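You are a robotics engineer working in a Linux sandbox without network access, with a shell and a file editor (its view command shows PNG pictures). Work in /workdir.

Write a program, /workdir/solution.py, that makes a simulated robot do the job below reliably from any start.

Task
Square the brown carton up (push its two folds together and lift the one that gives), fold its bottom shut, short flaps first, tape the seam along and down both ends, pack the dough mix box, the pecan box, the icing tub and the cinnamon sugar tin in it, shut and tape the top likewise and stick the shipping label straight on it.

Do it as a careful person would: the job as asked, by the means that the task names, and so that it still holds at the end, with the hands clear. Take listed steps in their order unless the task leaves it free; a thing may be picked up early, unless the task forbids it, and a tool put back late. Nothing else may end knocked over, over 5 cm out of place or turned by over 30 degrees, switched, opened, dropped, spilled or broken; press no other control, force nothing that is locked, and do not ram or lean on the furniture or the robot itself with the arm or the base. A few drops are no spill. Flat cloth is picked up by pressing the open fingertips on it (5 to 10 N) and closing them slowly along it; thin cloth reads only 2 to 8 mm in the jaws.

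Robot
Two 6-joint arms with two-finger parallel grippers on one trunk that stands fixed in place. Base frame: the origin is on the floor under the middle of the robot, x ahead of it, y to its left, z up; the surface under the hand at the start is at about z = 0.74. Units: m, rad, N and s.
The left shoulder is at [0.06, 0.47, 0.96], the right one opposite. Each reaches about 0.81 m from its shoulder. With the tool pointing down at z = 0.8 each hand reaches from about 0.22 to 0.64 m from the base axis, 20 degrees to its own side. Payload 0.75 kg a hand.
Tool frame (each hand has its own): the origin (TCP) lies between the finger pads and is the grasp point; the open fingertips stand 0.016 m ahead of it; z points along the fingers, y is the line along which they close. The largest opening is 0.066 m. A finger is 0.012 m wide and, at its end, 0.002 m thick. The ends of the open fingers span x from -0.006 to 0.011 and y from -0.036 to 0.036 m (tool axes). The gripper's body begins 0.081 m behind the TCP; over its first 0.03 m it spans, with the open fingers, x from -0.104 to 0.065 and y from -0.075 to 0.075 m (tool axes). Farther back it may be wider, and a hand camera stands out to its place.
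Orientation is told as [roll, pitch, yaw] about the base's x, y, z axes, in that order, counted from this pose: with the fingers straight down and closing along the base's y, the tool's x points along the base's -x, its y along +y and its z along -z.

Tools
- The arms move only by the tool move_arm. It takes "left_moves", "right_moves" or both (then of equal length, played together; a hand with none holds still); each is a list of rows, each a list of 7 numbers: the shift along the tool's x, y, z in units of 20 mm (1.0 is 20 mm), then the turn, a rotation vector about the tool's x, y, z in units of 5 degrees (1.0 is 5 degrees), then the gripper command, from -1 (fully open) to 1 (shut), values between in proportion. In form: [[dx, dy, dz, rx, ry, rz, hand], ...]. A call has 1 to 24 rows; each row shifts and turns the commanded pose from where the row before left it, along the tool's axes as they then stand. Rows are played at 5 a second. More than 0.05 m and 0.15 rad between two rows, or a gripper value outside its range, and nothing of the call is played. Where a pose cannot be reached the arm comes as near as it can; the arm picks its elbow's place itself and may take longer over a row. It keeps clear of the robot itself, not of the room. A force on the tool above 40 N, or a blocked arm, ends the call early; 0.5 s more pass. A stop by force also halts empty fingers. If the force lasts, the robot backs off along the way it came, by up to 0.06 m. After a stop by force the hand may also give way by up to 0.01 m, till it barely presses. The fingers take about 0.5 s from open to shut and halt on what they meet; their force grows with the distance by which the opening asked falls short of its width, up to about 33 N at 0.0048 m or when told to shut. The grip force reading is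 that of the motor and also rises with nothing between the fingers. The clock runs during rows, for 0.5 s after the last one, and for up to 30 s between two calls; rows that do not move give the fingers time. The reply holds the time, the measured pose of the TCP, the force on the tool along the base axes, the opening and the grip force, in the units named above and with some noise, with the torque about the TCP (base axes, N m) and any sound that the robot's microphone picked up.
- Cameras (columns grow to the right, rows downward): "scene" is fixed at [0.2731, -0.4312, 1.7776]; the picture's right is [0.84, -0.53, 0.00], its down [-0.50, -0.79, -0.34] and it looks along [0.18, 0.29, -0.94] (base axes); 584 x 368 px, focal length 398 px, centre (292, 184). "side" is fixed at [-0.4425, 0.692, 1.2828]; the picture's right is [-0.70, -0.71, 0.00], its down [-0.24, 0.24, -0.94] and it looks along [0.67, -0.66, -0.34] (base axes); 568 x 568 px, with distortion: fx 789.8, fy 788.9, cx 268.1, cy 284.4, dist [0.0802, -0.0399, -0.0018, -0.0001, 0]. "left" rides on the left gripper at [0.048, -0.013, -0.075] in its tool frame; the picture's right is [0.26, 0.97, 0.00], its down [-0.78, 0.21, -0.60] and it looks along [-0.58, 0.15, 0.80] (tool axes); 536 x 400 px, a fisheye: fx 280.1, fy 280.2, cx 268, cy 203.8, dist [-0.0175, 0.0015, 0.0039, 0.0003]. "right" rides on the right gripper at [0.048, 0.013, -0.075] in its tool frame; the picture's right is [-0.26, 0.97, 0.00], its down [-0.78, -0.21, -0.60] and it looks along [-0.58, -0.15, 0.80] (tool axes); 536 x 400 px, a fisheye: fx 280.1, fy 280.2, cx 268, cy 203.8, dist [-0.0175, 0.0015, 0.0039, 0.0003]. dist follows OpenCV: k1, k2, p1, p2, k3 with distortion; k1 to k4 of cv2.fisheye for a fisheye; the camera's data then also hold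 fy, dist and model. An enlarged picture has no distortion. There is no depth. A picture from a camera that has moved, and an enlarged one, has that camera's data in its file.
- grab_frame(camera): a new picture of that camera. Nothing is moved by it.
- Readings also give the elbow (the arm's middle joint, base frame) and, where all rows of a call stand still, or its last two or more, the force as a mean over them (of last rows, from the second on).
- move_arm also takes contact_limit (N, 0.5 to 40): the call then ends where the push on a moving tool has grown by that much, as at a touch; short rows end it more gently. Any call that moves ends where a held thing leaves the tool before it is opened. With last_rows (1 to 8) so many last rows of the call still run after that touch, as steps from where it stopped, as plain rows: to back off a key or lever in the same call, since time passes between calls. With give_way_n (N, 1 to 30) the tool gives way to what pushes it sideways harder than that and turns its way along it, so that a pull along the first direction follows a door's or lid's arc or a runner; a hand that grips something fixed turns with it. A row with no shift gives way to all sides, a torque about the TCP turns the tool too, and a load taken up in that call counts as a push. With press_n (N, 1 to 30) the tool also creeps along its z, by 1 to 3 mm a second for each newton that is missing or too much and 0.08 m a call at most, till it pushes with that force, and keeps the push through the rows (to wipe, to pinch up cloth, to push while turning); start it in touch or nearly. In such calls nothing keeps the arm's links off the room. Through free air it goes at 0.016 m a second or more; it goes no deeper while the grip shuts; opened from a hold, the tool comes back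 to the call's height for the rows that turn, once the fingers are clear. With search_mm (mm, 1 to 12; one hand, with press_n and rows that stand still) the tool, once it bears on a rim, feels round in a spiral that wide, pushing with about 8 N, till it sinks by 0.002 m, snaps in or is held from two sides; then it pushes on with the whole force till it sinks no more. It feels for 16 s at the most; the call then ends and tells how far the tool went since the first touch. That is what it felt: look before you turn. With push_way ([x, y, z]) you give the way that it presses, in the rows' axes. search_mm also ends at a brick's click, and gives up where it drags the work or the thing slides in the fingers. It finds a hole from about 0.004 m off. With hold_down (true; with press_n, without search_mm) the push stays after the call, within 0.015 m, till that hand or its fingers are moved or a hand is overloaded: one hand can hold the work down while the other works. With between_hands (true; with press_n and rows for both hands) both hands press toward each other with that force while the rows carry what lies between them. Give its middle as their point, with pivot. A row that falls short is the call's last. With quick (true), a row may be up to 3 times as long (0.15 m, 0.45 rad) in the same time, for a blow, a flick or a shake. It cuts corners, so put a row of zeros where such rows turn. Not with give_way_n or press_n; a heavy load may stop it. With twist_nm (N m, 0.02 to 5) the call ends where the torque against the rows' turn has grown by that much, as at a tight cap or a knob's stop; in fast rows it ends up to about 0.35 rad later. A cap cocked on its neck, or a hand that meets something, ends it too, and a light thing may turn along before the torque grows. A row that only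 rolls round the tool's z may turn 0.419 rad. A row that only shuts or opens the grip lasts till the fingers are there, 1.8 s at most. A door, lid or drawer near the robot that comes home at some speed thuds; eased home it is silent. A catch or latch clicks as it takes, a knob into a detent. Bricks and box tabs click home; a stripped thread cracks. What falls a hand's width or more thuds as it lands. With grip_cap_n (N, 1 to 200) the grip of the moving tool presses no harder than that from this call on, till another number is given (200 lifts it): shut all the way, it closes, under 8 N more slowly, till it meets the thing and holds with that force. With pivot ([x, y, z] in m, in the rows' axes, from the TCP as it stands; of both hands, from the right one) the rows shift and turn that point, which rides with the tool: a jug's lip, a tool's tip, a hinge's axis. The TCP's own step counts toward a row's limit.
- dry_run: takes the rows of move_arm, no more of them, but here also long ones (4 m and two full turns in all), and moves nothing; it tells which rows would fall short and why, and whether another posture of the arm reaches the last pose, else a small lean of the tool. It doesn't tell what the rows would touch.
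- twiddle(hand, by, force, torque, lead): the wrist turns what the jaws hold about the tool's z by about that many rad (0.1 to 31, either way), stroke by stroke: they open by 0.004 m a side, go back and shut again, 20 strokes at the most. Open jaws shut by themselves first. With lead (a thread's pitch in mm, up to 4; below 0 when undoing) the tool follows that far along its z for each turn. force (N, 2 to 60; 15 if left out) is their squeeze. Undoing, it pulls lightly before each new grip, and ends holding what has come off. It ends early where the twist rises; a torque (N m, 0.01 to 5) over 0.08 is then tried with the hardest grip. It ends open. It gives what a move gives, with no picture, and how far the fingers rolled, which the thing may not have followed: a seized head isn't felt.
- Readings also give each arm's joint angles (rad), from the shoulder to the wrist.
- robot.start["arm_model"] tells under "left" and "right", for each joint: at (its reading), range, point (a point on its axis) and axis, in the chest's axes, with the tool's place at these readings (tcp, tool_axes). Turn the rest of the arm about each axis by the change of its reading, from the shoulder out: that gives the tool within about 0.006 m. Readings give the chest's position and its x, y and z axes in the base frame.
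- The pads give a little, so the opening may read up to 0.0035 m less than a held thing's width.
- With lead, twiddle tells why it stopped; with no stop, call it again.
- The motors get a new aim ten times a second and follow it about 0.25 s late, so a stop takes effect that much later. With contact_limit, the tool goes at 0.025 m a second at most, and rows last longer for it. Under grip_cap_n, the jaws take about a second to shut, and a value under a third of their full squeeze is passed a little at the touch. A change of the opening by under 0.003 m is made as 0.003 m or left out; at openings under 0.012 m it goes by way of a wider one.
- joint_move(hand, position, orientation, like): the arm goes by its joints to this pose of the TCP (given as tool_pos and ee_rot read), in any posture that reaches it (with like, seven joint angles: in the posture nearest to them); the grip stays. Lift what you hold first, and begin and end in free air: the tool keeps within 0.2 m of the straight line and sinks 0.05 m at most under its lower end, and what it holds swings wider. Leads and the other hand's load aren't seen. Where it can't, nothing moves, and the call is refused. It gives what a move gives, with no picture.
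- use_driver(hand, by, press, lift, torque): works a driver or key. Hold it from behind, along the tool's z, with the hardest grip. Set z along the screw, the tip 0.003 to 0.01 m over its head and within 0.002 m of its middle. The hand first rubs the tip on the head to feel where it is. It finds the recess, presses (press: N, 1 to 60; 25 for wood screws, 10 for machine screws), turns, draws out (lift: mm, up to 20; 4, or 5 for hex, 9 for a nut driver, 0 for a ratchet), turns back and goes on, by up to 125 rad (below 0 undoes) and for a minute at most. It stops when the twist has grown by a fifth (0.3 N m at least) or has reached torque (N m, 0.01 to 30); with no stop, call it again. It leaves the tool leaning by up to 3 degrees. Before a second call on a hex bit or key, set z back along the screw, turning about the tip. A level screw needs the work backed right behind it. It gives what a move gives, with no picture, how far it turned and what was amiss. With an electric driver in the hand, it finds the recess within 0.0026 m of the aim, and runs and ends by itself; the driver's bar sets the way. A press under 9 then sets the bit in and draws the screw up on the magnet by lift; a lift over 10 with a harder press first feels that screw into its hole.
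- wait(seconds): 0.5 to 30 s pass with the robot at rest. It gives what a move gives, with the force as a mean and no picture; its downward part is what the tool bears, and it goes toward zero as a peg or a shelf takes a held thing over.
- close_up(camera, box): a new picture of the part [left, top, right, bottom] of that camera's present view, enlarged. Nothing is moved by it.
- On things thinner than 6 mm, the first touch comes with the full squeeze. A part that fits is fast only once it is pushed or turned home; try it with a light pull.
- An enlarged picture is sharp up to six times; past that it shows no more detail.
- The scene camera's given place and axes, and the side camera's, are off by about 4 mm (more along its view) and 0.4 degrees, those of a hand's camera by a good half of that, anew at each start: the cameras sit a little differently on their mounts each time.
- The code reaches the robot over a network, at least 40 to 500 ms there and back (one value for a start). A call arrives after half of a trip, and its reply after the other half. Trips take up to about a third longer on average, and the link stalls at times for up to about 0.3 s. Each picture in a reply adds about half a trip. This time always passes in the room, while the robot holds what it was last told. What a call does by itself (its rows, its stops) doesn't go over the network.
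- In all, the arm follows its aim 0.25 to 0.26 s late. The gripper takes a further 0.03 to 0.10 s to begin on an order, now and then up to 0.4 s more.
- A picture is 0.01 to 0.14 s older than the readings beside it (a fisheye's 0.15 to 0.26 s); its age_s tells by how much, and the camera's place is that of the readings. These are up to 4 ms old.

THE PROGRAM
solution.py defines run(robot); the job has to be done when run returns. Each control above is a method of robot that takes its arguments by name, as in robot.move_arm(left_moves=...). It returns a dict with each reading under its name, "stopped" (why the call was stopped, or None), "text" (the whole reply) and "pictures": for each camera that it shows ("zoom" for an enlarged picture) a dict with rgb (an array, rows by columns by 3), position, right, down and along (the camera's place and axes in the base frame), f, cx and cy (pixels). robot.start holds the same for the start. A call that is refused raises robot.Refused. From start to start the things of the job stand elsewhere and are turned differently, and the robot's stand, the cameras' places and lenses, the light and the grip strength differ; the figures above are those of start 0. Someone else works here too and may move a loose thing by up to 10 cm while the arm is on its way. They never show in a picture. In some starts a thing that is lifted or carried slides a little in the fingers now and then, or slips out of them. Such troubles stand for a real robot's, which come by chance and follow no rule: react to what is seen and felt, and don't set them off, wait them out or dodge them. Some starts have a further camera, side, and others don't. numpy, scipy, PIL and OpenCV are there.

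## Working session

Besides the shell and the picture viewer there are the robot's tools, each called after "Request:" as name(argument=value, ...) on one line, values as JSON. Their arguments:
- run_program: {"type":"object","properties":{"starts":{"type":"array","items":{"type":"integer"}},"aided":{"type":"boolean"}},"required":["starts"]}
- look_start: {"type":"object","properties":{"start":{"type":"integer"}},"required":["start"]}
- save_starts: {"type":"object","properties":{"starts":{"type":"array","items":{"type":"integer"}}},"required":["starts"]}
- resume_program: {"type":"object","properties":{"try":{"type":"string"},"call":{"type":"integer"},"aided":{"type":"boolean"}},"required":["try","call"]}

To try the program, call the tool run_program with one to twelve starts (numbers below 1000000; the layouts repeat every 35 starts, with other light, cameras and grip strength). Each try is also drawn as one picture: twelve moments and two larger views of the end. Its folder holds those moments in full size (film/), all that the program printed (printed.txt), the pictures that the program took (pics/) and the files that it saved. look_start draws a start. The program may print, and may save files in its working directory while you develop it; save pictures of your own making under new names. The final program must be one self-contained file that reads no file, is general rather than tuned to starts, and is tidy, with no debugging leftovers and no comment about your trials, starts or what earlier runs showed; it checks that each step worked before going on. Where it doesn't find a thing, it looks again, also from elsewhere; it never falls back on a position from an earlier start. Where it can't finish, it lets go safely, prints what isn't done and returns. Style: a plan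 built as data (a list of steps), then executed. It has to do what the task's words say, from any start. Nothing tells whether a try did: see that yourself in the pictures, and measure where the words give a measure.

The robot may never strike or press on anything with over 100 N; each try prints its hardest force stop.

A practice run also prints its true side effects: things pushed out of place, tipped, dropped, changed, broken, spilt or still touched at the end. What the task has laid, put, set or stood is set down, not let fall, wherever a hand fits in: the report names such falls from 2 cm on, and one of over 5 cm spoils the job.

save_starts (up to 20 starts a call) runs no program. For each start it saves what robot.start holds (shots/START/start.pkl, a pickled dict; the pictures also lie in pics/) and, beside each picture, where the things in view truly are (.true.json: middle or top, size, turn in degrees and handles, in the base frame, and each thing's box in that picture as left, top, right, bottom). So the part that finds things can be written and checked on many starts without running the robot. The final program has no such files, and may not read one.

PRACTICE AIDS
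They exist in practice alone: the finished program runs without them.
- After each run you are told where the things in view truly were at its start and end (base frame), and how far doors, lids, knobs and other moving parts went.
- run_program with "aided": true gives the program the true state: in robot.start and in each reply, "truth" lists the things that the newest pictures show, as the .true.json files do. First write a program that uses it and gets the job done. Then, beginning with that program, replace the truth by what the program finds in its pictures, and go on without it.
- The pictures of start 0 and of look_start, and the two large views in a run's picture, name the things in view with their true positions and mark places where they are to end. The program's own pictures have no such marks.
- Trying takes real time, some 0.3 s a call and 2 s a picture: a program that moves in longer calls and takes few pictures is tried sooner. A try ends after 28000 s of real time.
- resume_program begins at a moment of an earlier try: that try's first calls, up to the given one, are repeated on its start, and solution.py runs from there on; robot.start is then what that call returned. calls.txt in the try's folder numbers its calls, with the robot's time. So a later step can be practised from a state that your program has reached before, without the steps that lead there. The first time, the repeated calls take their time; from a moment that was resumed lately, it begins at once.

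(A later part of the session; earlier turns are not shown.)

```bash
cd /workdir; ls; ls src tmp runs; wc -l src/*.py
```

```text
pics
runs
shots
solution.py
src
start0
tmp
runs:
003_start4
004_start6
005_start14
006_start14
007_start11
008_start4
009_start4
010_start4
011_start24
012_start24
013_start24
014_start24
015_start24
016_start24
017_start24
018_start24
019_start24
020_start24

src:
a_geom.py
b_arms.py
dev.py
exp1.py
exp2.py
exp3.py
exp4.py
exp5.py
exp6.py
exp7.py
exp8.py
exp9.py

tmp:
a.png
dump.py
gunpos.py
k.py
lay.png
lay.py
m0.png
m1.png
mont.py
show.sh
util.py
  145 src/a_geom.py
  165 src/b_arms.py
   40 src/dev.py
   22 src/exp1.py
   20 src/exp2.py
   22 src/exp3.py
   16 src/exp4.py
   31 src/exp5.py
   17 src/exp6.py
   28 src/exp7.py
   23 src/exp8.py
   33 src/exp9.py
  562 total
```

```bash
cd /workdir; cat src/a_geom.py src/b_arms.py src/dev.py
```

```text
import numpy as np
import cv2
from scipy.spatial.transform import Rotation
from scipy.optimize import least_squares

DEG = np.pi / 180
UP = np.array([0.0, 0.0, 1.0])
JOINTS = [0, 1, 3, 4, 5, 6]
TOOL_DOWN = np.diag([-1.0, 1.0, -1.0])


def vec(*a):
    return np.array(a, float)


def unit(v):
    v = np.asarray(v, float)
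    return v / np.linalg.norm(v)


def turn(axis, degrees):
    return Rotation.from_rotvec(unit(axis) * degrees * DEG).as_matrix()


def rotvec(R):
    return Rotation.from_matrix(R).as_rotvec()


def rotmat(v):
    return Rotation.from_rotvec(v).as_matrix()


def frame(z, y=None, x=None):
    """Tool axes with the fingers along z, and y (or x) as near the given direction as may be."""
    z = unit(z)
    if y is not None:
        y = unit(y - z * np.dot(y, z))
        x = np.cross(y, z)
    else:
        x = unit(x - z * np.dot(x, z))
        y = np.cross(z, x)
    return np.column_stack([x, y, z])


class Chain:
    """Closed-form kinematics of one arm, with its sizes taken from the robot's arm model."""

    def __init__(self, model, chest):
        at, limits = np.array(model['at'])[JOINTS], np.array(model['range'])[JOINTS]
        points, axes = np.array(model['point'])[JOINTS] + chest, np.array(model['axis'])[JOINTS]
        self.shoulder, elbow, wrist = points[1], points[2], points[4]
        self.upper = np.linalg.norm(elbow - self.shoulder)
        self.fore = np.linalg.norm(wrist - elbow)
        self.palm = np.linalg.norm(np.array(model['tcp']) + chest - wrist)
        self.crook = np.arccos((elbow - self.shoulder)[2] / self.upper) * np.sign(
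            np.dot(elbow - self.shoulder, np.cross(axes[1], UP))) - at[1]
        self.sign = np.sign(vec(axes[0][2], 1, 1, np.dot(axes[3], wrist - elbow), 1,
                                np.dot(axes[5], model['tool_axes'][2])))
        self.low, self.high = limits.T

    def forward(self, q):
        """Tool position and axes, wrist and elbow for (an array of) joint angles."""
        a = np.asarray(q, float) * self.sign

        def link(pitch):
            return np.stack([np.cos(a[..., 0]) * np.sin(pitch), np.sin(a[..., 0]) * np.sin(pitch), np.cos(pitch)], -1)

        elbow = self.shoulder + self.upper * link(a[..., 1] + self.crook)
        wrist = elbow + self.fore * link(a[..., 1] + a[..., 2])
        R = (Rotation.from_euler('ZY', np.stack([a[..., 0], a[..., 1] + a[..., 2]], -1))
             * Rotation.from_euler('ZYZ', a[..., 3:])).as_matrix()
        return wrist + self.palm * R[..., 2], R, wrist, elbow

    def inverse(self, p, R, flipped=False):
        """Joint angles for (arrays of) poses, and the room they leave to the ends of the reach and the joints."""
        p, R = np.asarray(p, float), np.asarray(R, float)
        w = p - self.palm * R[..., 2] - self.shoulder
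        out, span = np.hypot(w[..., 0], w[..., 1]), np.linalg.norm(w, axis=-1)
        knee = np.arccos(np.clip((span ** 2 - self.upper ** 2 - self.fore ** 2) / (2 * self.upper * self.fore), -1, 1))
        lean = np.arctan2(out, w[..., 2]) - np.arctan2(self.fore * np.sin(knee), self.upper + self.fore * np.cos(knee))
        head = np.arctan2(w[..., 1], w[..., 0])
        M = np.swapaxes(Rotation.from_euler('ZY', np.stack([head, lean + knee], -1)).as_matrix(), -1, -2) @ R
        s = -1.0 if flipped else 1.0
        q = self.sign * np.stack([head, lean - self.crook, knee + self.crook,
                                  np.arctan2(s * M[..., 1, 2], s * M[..., 0, 2]),
                                  s * np.arccos(np.clip(M[..., 2, 2], -1, 1)),
                                  np.arctan2(s * M[..., 2, 1], -s * M[..., 2, 0])], -1)
        room = np.minimum(q - self.low, self.high - q).min(-1)
        return q, np.minimum(room, 15 * (self.upper + self.fore - span))

    def jacobian(self, q):
        """How the tool's position changes with each joint angle."""
        p = self.forward(q + 1e-5 * np.eye(7, 6, -1))[0]
        return (p[1:] - p[0]).T / 1e-5

    def nearest(self, p, R, near):
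        """The joint angles for one pose that lie nearest to given ones."""
        return min((self.inverse(p, R, f) for f in (False, True)), key=lambda s: np.abs(s[0] - near).sum())


class View:
    """A picture with its camera."""

    def __init__(self, pic):
        self.rgb = np.asarray(pic['rgb'], np.uint8) if 'rgb' in pic else None
        self.p = np.array(pic['position'], float)
        u, _, vt = np.linalg.svd(np.column_stack([pic['right'], pic['down'], pic['along']]))
        self.R = u @ vt
        self.f = vec(pic['f'], pic.get('fy', pic['f']))
        self.c = vec(pic['cx'], pic['cy'])
        self.fish = pic.get('model') == 'fisheye'
        self.k = np.array(pic.get('dist', [0] * 5), float)

    def bend(self, a):
        k = self.k
        return a * (1 + k[0] * a ** 2 + k[1] * a ** 4 + k[2] * a ** 6 + k[3] * a ** 8)

    def project(self, P):
        c = (np.asarray(P, float) - self.p) @ self.R
        if self.fish:
            r = np.hypot(c[..., 0], c[..., 1]) + 1e-12
            xy = c[..., :2] * (self.bend(np.minimum(np.arctan2(r, c[..., 2]), 1.7)) / r)[..., None]
        else:
            xy = c[..., :2] / np.maximum(c[..., 2:], 1e-6)
            r2 = (xy ** 2).sum(-1, keepdims=True)
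            xy = xy * (1 + self.k[0] * r2 + self.k[1] * r2 ** 2)
        return xy * self.f + self.c - 0.5

    def ray(self, uv):
        xy = (np.asarray(uv, float) + 0.5 - self.c) / self.f
        r = np.linalg.norm(xy, axis=-1, keepdims=True) + 1e-12
        a = r.copy()
        if self.fish:
            for _ in range(5):
                a = a * r / self.bend(a)
            c = np.concatenate([xy / r * np.sin(a), np.cos(a)], -1)
        else:
            for _ in range(5):
                a = r / (1 + self.k[0] * a ** 2 + self.k[1] * a ** 4)
            c = np.concatenate([xy / r * a, np.ones_like(a)], -1)
        return (c / np.linalg.norm(c, axis=-1, keepdims=True)) @ self.R.T

    def on_level(self, uv, z):
        d = self.ray(uv)
        return self.p + d * ((z - self.p[2]) / d[..., 2:])
class Unfinished(Exception):
    """A step could not be completed."""


OPEN, SHUT = -1.0, 1.0
NO_PUSH = np.zeros(3)
STIFFNESS = vec(68, 900, 900, 100, 400, 40)
STICTION = vec(2.5, 9.5, 8, 4, 4, 4.5) / 1000
SAG = vec(0, 2, 2, 0, 0, 0) / 1000


def jaw(width):
    """The gripper command for an opening."""
    return float(np.clip(1 - 2 * width / 0.066, -1, 1))


class Pose:
    """A wanted place and axes of a tool, with its grip (None: as it is) and the force it is to exert."""

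    def __init__(self, p, R, grip=None, push=NO_PUSH):
        self.p, self.R, self.grip, self.push = np.array(p, float), np.array(R, float), grip, np.array(push, float)

    def but(self, shift=0.0, **changes):
        return Pose(**{**vars(self), 'p': self.p + shift, **changes})

    def toward(self, other, part):
        return Pose(self.p + (other.p - self.p) * part, self.R @ rotmat(rotvec(self.R.T @ other.R) * part),
                    self.grip if other.grip is None else other.grip, self.push + (other.push - self.push) * part)


def holding(point, R, offset, grip=None, push=NO_PUSH):
    """The pose that brings a point given in the tool's frame to a point of the room."""
    return Pose(point - R @ offset, R, grip, push)


class Hand:
    """One arm: its readings, the pose it is meant to have, and the command that makes up for its soft joints."""

    def __init__(self, name, start):
        self.name = name
        self.chain = Chain(start['arm_model'][name], np.array(start['chest position']))
        self.read(start)
        self.goal, self.goal_q = Pose(self.p, self.R, OPEN), self.q
        self.aim_p, self.aim_R = self.p, TOOL_DOWN
        self.way, self.trim = np.zeros(6), np.zeros(6)

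    def read(self, reply):
        n = self.name
        self.p = np.array(reply[n + '_tool_pos'])
        self.R = Rotation.from_euler('xyz', reply[n + '_ee_rot']).as_matrix() @ TOOL_DOWN
        self.q = self.chain.nearest(self.p, self.R, np.array(reply[n + '_joint angles'])[JOINTS])[0]
        self.force = np.array(reply[n + '_ft_force'])
        self.width = reply[n + '_gripper_width']

    def halted(self):
        self.aim_p, self.aim_R = self.p, self.R
        self.goal, self.goal_q = Pose(self.p, self.R, self.goal.grip), self.q

    def row(self, pose):
        """The row of move_arm that leads on to a pose."""
        q = self.chain.nearest(pose.p, pose.R, self.goal_q)[0]
        change = q - self.goal_q
        self.way = np.clip(self.way + change / 0.002, -1, 1)
        self.trim *= np.exp(-np.abs(change).max() / 0.5)
        self.goal, self.goal_q = pose, q
        strain = self.chain.jacobian(q).T @ pose.push / STIFFNESS
        p, R, _, _ = self.chain.forward(q + STICTION * self.way - SAG + self.trim + strain)
        shift, twist = self.aim_R.T @ (p - self.aim_p), rotvec(self.aim_R.T @ R)
        part = 1 / max(1, np.linalg.norm(shift) / 0.049, np.linalg.norm(twist) / 0.148)
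        self.aim_p, self.aim_R = self.aim_p + self.aim_R @ shift * part, self.aim_R @ rotmat(twist * part)
        return [float(v) for v in (*shift * part / 0.02, *twist * part / (5 * DEG), pose.grip)]

    def correct(self):
        """Take the present lag of the joints into the next commands."""
        lag = self.goal_q - self.q
        self.way = np.where(np.abs(lag) > 0.002, np.sign(lag), self.way)
        self.trim = np.clip(self.trim + lag, -0.06, 0.06)


class Arms:
    """Moves the hands through poses given in the base frame."""

    def __init__(self, robot):
        self.robot = robot
        self.left, self.right = self.hands = Hand('left', robot.start), Hand('right', robot.start)
        self.reply = robot.start

    def take(self, reply):
        self.reply = reply
        for hand in self.hands:
            hand.read(reply)
        return reply['stopped'] or ('out of reach' if 'out of reach' in reply['text'] else None)

    def play(self, paths, **options):
        """Play equally long lists of poses, one pose a row. Returns why it was stopped, if it was."""
        for first in range(0, len(next(iter(paths.values()))), 24):
            rows = {hand.name + '_moves': [hand.row(pose) for pose in path[first:first + 24]]
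                    for hand, path in paths.items()}
            stopped = self.take(self.robot.move_arm(**rows, **options))
            if stopped:
                for hand in paths:
                    hand.halted()
                return stopped
        return None

    def move(self, left=None, right=None, step=0.03, spin=6.0, **options):
        """Go through waypoints on straight lines; both hands pass theirs together."""
        ways = {h: (w if isinstance(w, list) else [w]) for h, w in zip(self.hands, (left, right)) if w is not None}
        paths = {h: [h.goal] for h in ways}
        for k in range(max(len(w) for w in ways.values())):
            legs = {h: (paths[h][-1], w[min(k, len(w) - 1)]) for h, w in ways.items()}
            n = int(np.ceil(max(max(1, np.linalg.norm(b.p - a.p) / step, np.linalg.norm(b.push - a.push) / 4,
                                    np.linalg.norm(rotvec(a.R.T @ b.R)) / (spin * DEG)) for a, b in legs.values())))
            for h, (a, b) in legs.items():
                paths[h] += [a.toward(b, i / n) for i in range(1, n + 1)]
        return self.play({h: path[1:] for h, path in paths.items()}, **options)

    def go(self, hand, way, **options):
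        return self.move(**{hand.name: way}, **options)

    def settle(self, *hands, within=0.002):
        """Bring hands that are in free air onto their poses."""
        for _ in range(3):
            off = [h for h in hands if np.linalg.norm(h.p - h.goal.p) > within]
            if not off:
                return
            for hand in off:
                hand.correct()
            self.play({h: [h.goal] for h in off})

    def feel(self, hand, way, most, stride=0.003):
        """Creep along a direction till the hand comes no farther. Returns how far it got, or None."""
        first, lag = hand.goal, []
        for gone in np.arange(stride, most + stride, stride):
            self.go(hand, first.but(way * gone))
            lag.append((hand.goal.p - hand.p) @ way)
            if lag[-1] - min(lag) > 0.0028:
                gone -= lag[-1] - min(lag)
                self.go(hand, first.but(way * gone))
                return gone
        return None

    def swing(self, hand, *postures, pace=0.1):
        """Go through postures (joint angles) on straight lines in the joints' space."""
        q, path = hand.goal_q, []
        for goal in postures:
            p, R, _, _ = hand.chain.forward(np.linspace(q, goal, 50))
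            turned = Rotation.from_matrix(R[1:] @ np.swapaxes(R[:-1], 1, 2)).magnitude().max() * 49
            moved = np.linalg.norm(np.diff(p, axis=0), axis=1).max() * 49
            n = int(np.ceil(max(1, turned / pace, moved / (0.3 * pace), np.abs(goal - q).max() / (1.5 * pace))))
            p, R, _, _ = hand.chain.forward(np.linspace(q, goal, n + 1)[1:])
            path += [Pose(a, b, hand.goal.grip) for a, b in zip(p, R)]
            q = goal
        return self.play({hand: path})

    def grip(self, hand, value, **options):
        return self.play({hand: [hand.goal.but(grip=value)] * 2}, **options)

    def look(self, camera):
        return View(self.robot.grab_frame(camera=camera)['pictures'][camera])

    def zoom(self, camera, box):
        return View(self.robot.close_up(camera=camera, box=[float(v) for v in box])['pictures']['zoom'])




np.set_printoptions(precision=4, suppress=True, linewidth=200)
GUN=1
LOG=open('log.txt','a')
def log(*a):
    print(*a,file=LOG,flush=True)
def truth(r,name):
    for t in r.get('truth',[]):
        if t['name']==name: return t
def zoom_at(A,cam,view,P,half):
    u,v=view.project(P); H,W=view.rgb.shape[:2]
    hw=half; hh=half*H/W
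    u=np.clip(u,hw,W-hw); v=np.clip(v,hh,H-hh)
    return A.zoom(cam,[u-hw,v-hh,u+hw,v+hh])
def brief(r):
    o=[]
    for t in r.get('truth',[]):
        n=t['name']
        if n=='brown carton': o.append(f"BOX{t['centre']} yaw{t['yaw']} tilt{t['tilt']}")
        elif 'now' in t and (abs(t['now'])>1.9 and 'back wall' not in n): o.append(''.join(w[0] if w!='back' else 'K' for w in n.split()[2:])+'=%g'%t['now'])
        elif "gun" in n and GUN: o.append(f"GUN{t['centre']} yaw{t['yaw']} tilt{t['tilt']}")
        elif 'tape' in n: o.append(str(t))
    return ' '.join(sorted(o))
def state(A,tag):
    s=f"{tag} t={A.reply['t']} "
    for h in (A.left,A.right):
        s+=f"| {h.name[0]} p={np.round(h.p*1000).astype(int)} e={np.round((h.p-h.goal.p)*1000).astype(int)} F={np.round(h.force).astype(int)} w={h.width*1000:.1f} "
    log(s,A.reply['stopped'] or '',[l for l in A.reply['text'].split('\n') if 'sound' in l or 'short' in l or 'heard' in l] or '')
    log('     ',brief(A.reply))
def snap(A,tag,cams=('side',)):
    for c in cams:
        r=A.robot.grab_frame(camera=c)
    log('  snap',tag,brief(r))
    return r
def carton(r):
    t=truth(r,'brown carton'); c=np.array(t['centre'])
    u=turn(UP,t['yaw'])@vec(-1,0,0)
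    w=truth(r,'brown carton left wall') or truth(r,'brown carton right wall')
    return c,u,np.cross(u,UP),(w['now'] if w else None)
```

```bash
cd /workdir; cat src/exp9.py; cat tmp/show.sh tmp/mont.py tmp/util.py tmp/dump.py
```

```text
def run(robot):
    A=Arms(robot); L,R=A.left,A.right
    c,u,v,_=carton(robot.start); c[2]=0.74
    def P(a,b,w): return c+a*u+b*v+w*UP
    W={'l':0,'r':0}
    def lt(p,T,F=0,Fz=0):
        Rt=frame(-UP*np.cos(T*DEG)-u*np.sin(T*DEG),y=u); w=W['l']
        return holding(p+u*(w+0.004)*np.cos(T*DEG),Rt,vec(0.004,w/2+0.002,0.016),jaw(w) if w else SHUT,-F*u+Fz*UP)
    def rt(p,T,F=0,Fz=0):
        Rt=frame(-UP*np.cos(T*DEG)+u*np.sin(T*DEG),y=u); w=W['r']
        return holding(p-u*(w+0.004)*np.cos(T*DEG),Rt,vec(0.004,-w/2-0.002,0.016),jaw(w) if w else SHUT,F*u+Fz*UP)
    def tip(h): return ((h.p+h.R@vec(0.004,(h.width/2+0.002)*(1 if h is L else -1),0.016))-c)@np.column_stack([u,v,UP])
    T=36; b=-0.0
    A.move(left=lt(P(0.135,b,0.2),10),right=rt(P(-0.37,b,0.2),T))
    A.move(left=[lt(P(0.135,b,0.012),10),lt(P(0.135,b,0.004),10),lt(P(0.07,b,0.004),10),lt(P(0.085,b,0.012),T)],right=rt(P(-0.37,b,0.012),T),step=0.01); A.settle(L,R); state(A,'near')
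    c,u,v,_=carton(A.reply); c[2]=0.74
    A.move(left=lt(P(0.135,b,0.01),T),right=rt(P(-0.31,b,0.01),T))
    A.feel(L,-UP,0.03); A.feel(R,-UP,0.03); state(A,'down')
    zl,zr=tip(L)[2],tip(R)[2]; log('table',zl,zr)
    for wl,wr in ((0.003,0.013),(0.003,0.0),(0.0,0.013),(0.006,0.010),(0.0,0.0)):
        A.move(left=lt(P(0.135,b,zl+0.004),T),right=rt(P(-0.305,b,zr+0.004),T),step=0.005)
        W['l'],W['r']=wl,wr
        A.move(left=[lt(P(0.135,b,zl+0.004),T)]*4,right=rt(P(-0.305,b,zr+0.004),T),step=0.005)
        A.move(left=lt(P(0.13,b,zl-0.003),T),right=rt(P(-0.30,b,zr-0.005),T),step=0.003)
        A.move(left=lt(P(0.12,b,zl-0.003),T,7),right=rt(P(-0.29,b,zr-0.005),T,7),step=0.003); state(A,'W %g %g'%(wl,wr))
        log('  H',tip(L)-vec(0,0,zl),tip(R)-vec(0,0,zr))
        A.move(left=lt(P(0.12,b,zl-0.002),T,7),right=rt(P(-0.29,b,zr+0.008),T,7),step=0.003); state(A,' lift')
        A.move(left=lt(P(0.12,b,zl-0.002),T,18),right=rt(P(-0.29,b,zr+0.010),T,18),step=0.005); state(A,' 18N')
        A.look('left'); A.look('right')
        g=carton(A.reply)[3]
        A.move(left=lt(P(0.122,b,zl),T,0),right=rt(P(-0.292,b,zr+0.002),T,0),step=0.005); state(A,' rel')
        c,u,v,_=carton(A.reply); c[2]=0.74
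    snap(A,'',('side',))
#!/bin/bash
# show.sh cam n cols scale [run]
cd /workdir; d=${5:-$(ls -d runs/* | tail -1)}; date +%T; grep -v snap $d/log.txt | paste -sd'\n' | awk '/^     /{printf " %s\n",$0;next}{printf "%s",$0}' | sed 's/  */ /g'; echo
python3 tmp/mont.py tmp/a.png $3 $4 $(ls $d/pics/*$1.png | tail -$2)
import sys
from PIL import Image, ImageDraw
def mont(files,out,cols=3,scale=1.0,label=True):
    ims=[Image.open(f).convert('RGB') for f in files]
    W=int(max(i.size[0] for i in ims)*scale);H=int(max(i.size[1] for i in ims)*scale)
    rows=(len(ims)+cols-1)//cols
    im=Image.new('RGB',(W*cols,H*rows))
    for k,i in enumerate(ims):
        j=i.resize((int(i.size[0]*scale),int(i.size[1]*scale)),Image.LANCZOS)
        if label: ImageDraw.Draw(j).text((3,3),files[k].split('/')[-1],fill=(255,255,0))
        im.paste(j,((k%cols)*W,(k//cols)*H))
    im.save(out)
if __name__=='__main__':
    mont(sys.argv[4:],sys.argv[1],int(sys.argv[2]),float(sys.argv[3]))
import sys,json,glob,os
exec(open('/workdir/src/a_geom.py').read())
from PIL import Image
np.set_printoptions(precision=4, suppress=True, linewidth=200)
def load(f):
    d=json.load(open(f.replace('.png','.json'))); d['rgb']=np.array(Image.open(f).convert('RGB')); return View(d)
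def rect(v,c,yaw,z,xr,yr,res,grid=0.02):
    xs=np.arange(xr[0],xr[1],res); ys=np.arange(yr[1],yr[0],-res)
    X,Y=np.meshgrid(xs,ys); P=np.stack([X,Y,0*X],-1)@turn(UP,yaw).T+vec(c[0],c[1],z)
    uv=v.project(P).astype(np.float32)
    im=cv2.remap(v.rgb,uv[...,0],uv[...,1],cv2.INTER_CUBIC)
    if grid:
        o=im.copy()
        for g in np.arange(-1,1,grid):
            i=int(round((g-xr[0])/res)); j=int(round((yr[1]-g)/res))
            if 0<=i<im.shape[1]: o[:,i]=(0,255,255); cv2.putText(o,'%d'%round(g*1000),(i+2,12),0,0.4,(255,255,0))
            if 0<=j<im.shape[0]: o[j]=(0,255,255); cv2.putText(o,'%d'%round(g*1000),(2,j-2),0,0.4,(255,255,0))
        im=cv2.addWeighted(im,0.4,o,0.6,0)
    return im
def last(): return sorted(glob.glob('/workdir/runs/*'))[-1]
import json,glob,pickle,sys
def things(s):
    T={}
    for f in glob.glob(f'shots/{s}/pics/*.true.json'):
        for t in json.load(open(f))['things']:
            T[t['name']]=t
    return T
if __name__=='__main__':
    for s in [1,2]:
        for k,t in things(s).items():
            t=dict(t); t.pop('box',None); print(t)
        print()
    for s in range(35):
        T=things(s)
        d=pickle.load(open(f'shots/{s}/start.pkl','rb'))
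        o=f'{s} '
        for n in ['brown carton','tape gun','label feeder','packing board']:
            if n in T: o+=f"{n[:6]} {T[n]['centre']} {T[n]['yaw']} | "
        print(o, T['brown carton']['size'] if 'brown carton' in T else None, list(d['pictures'].keys()))
```

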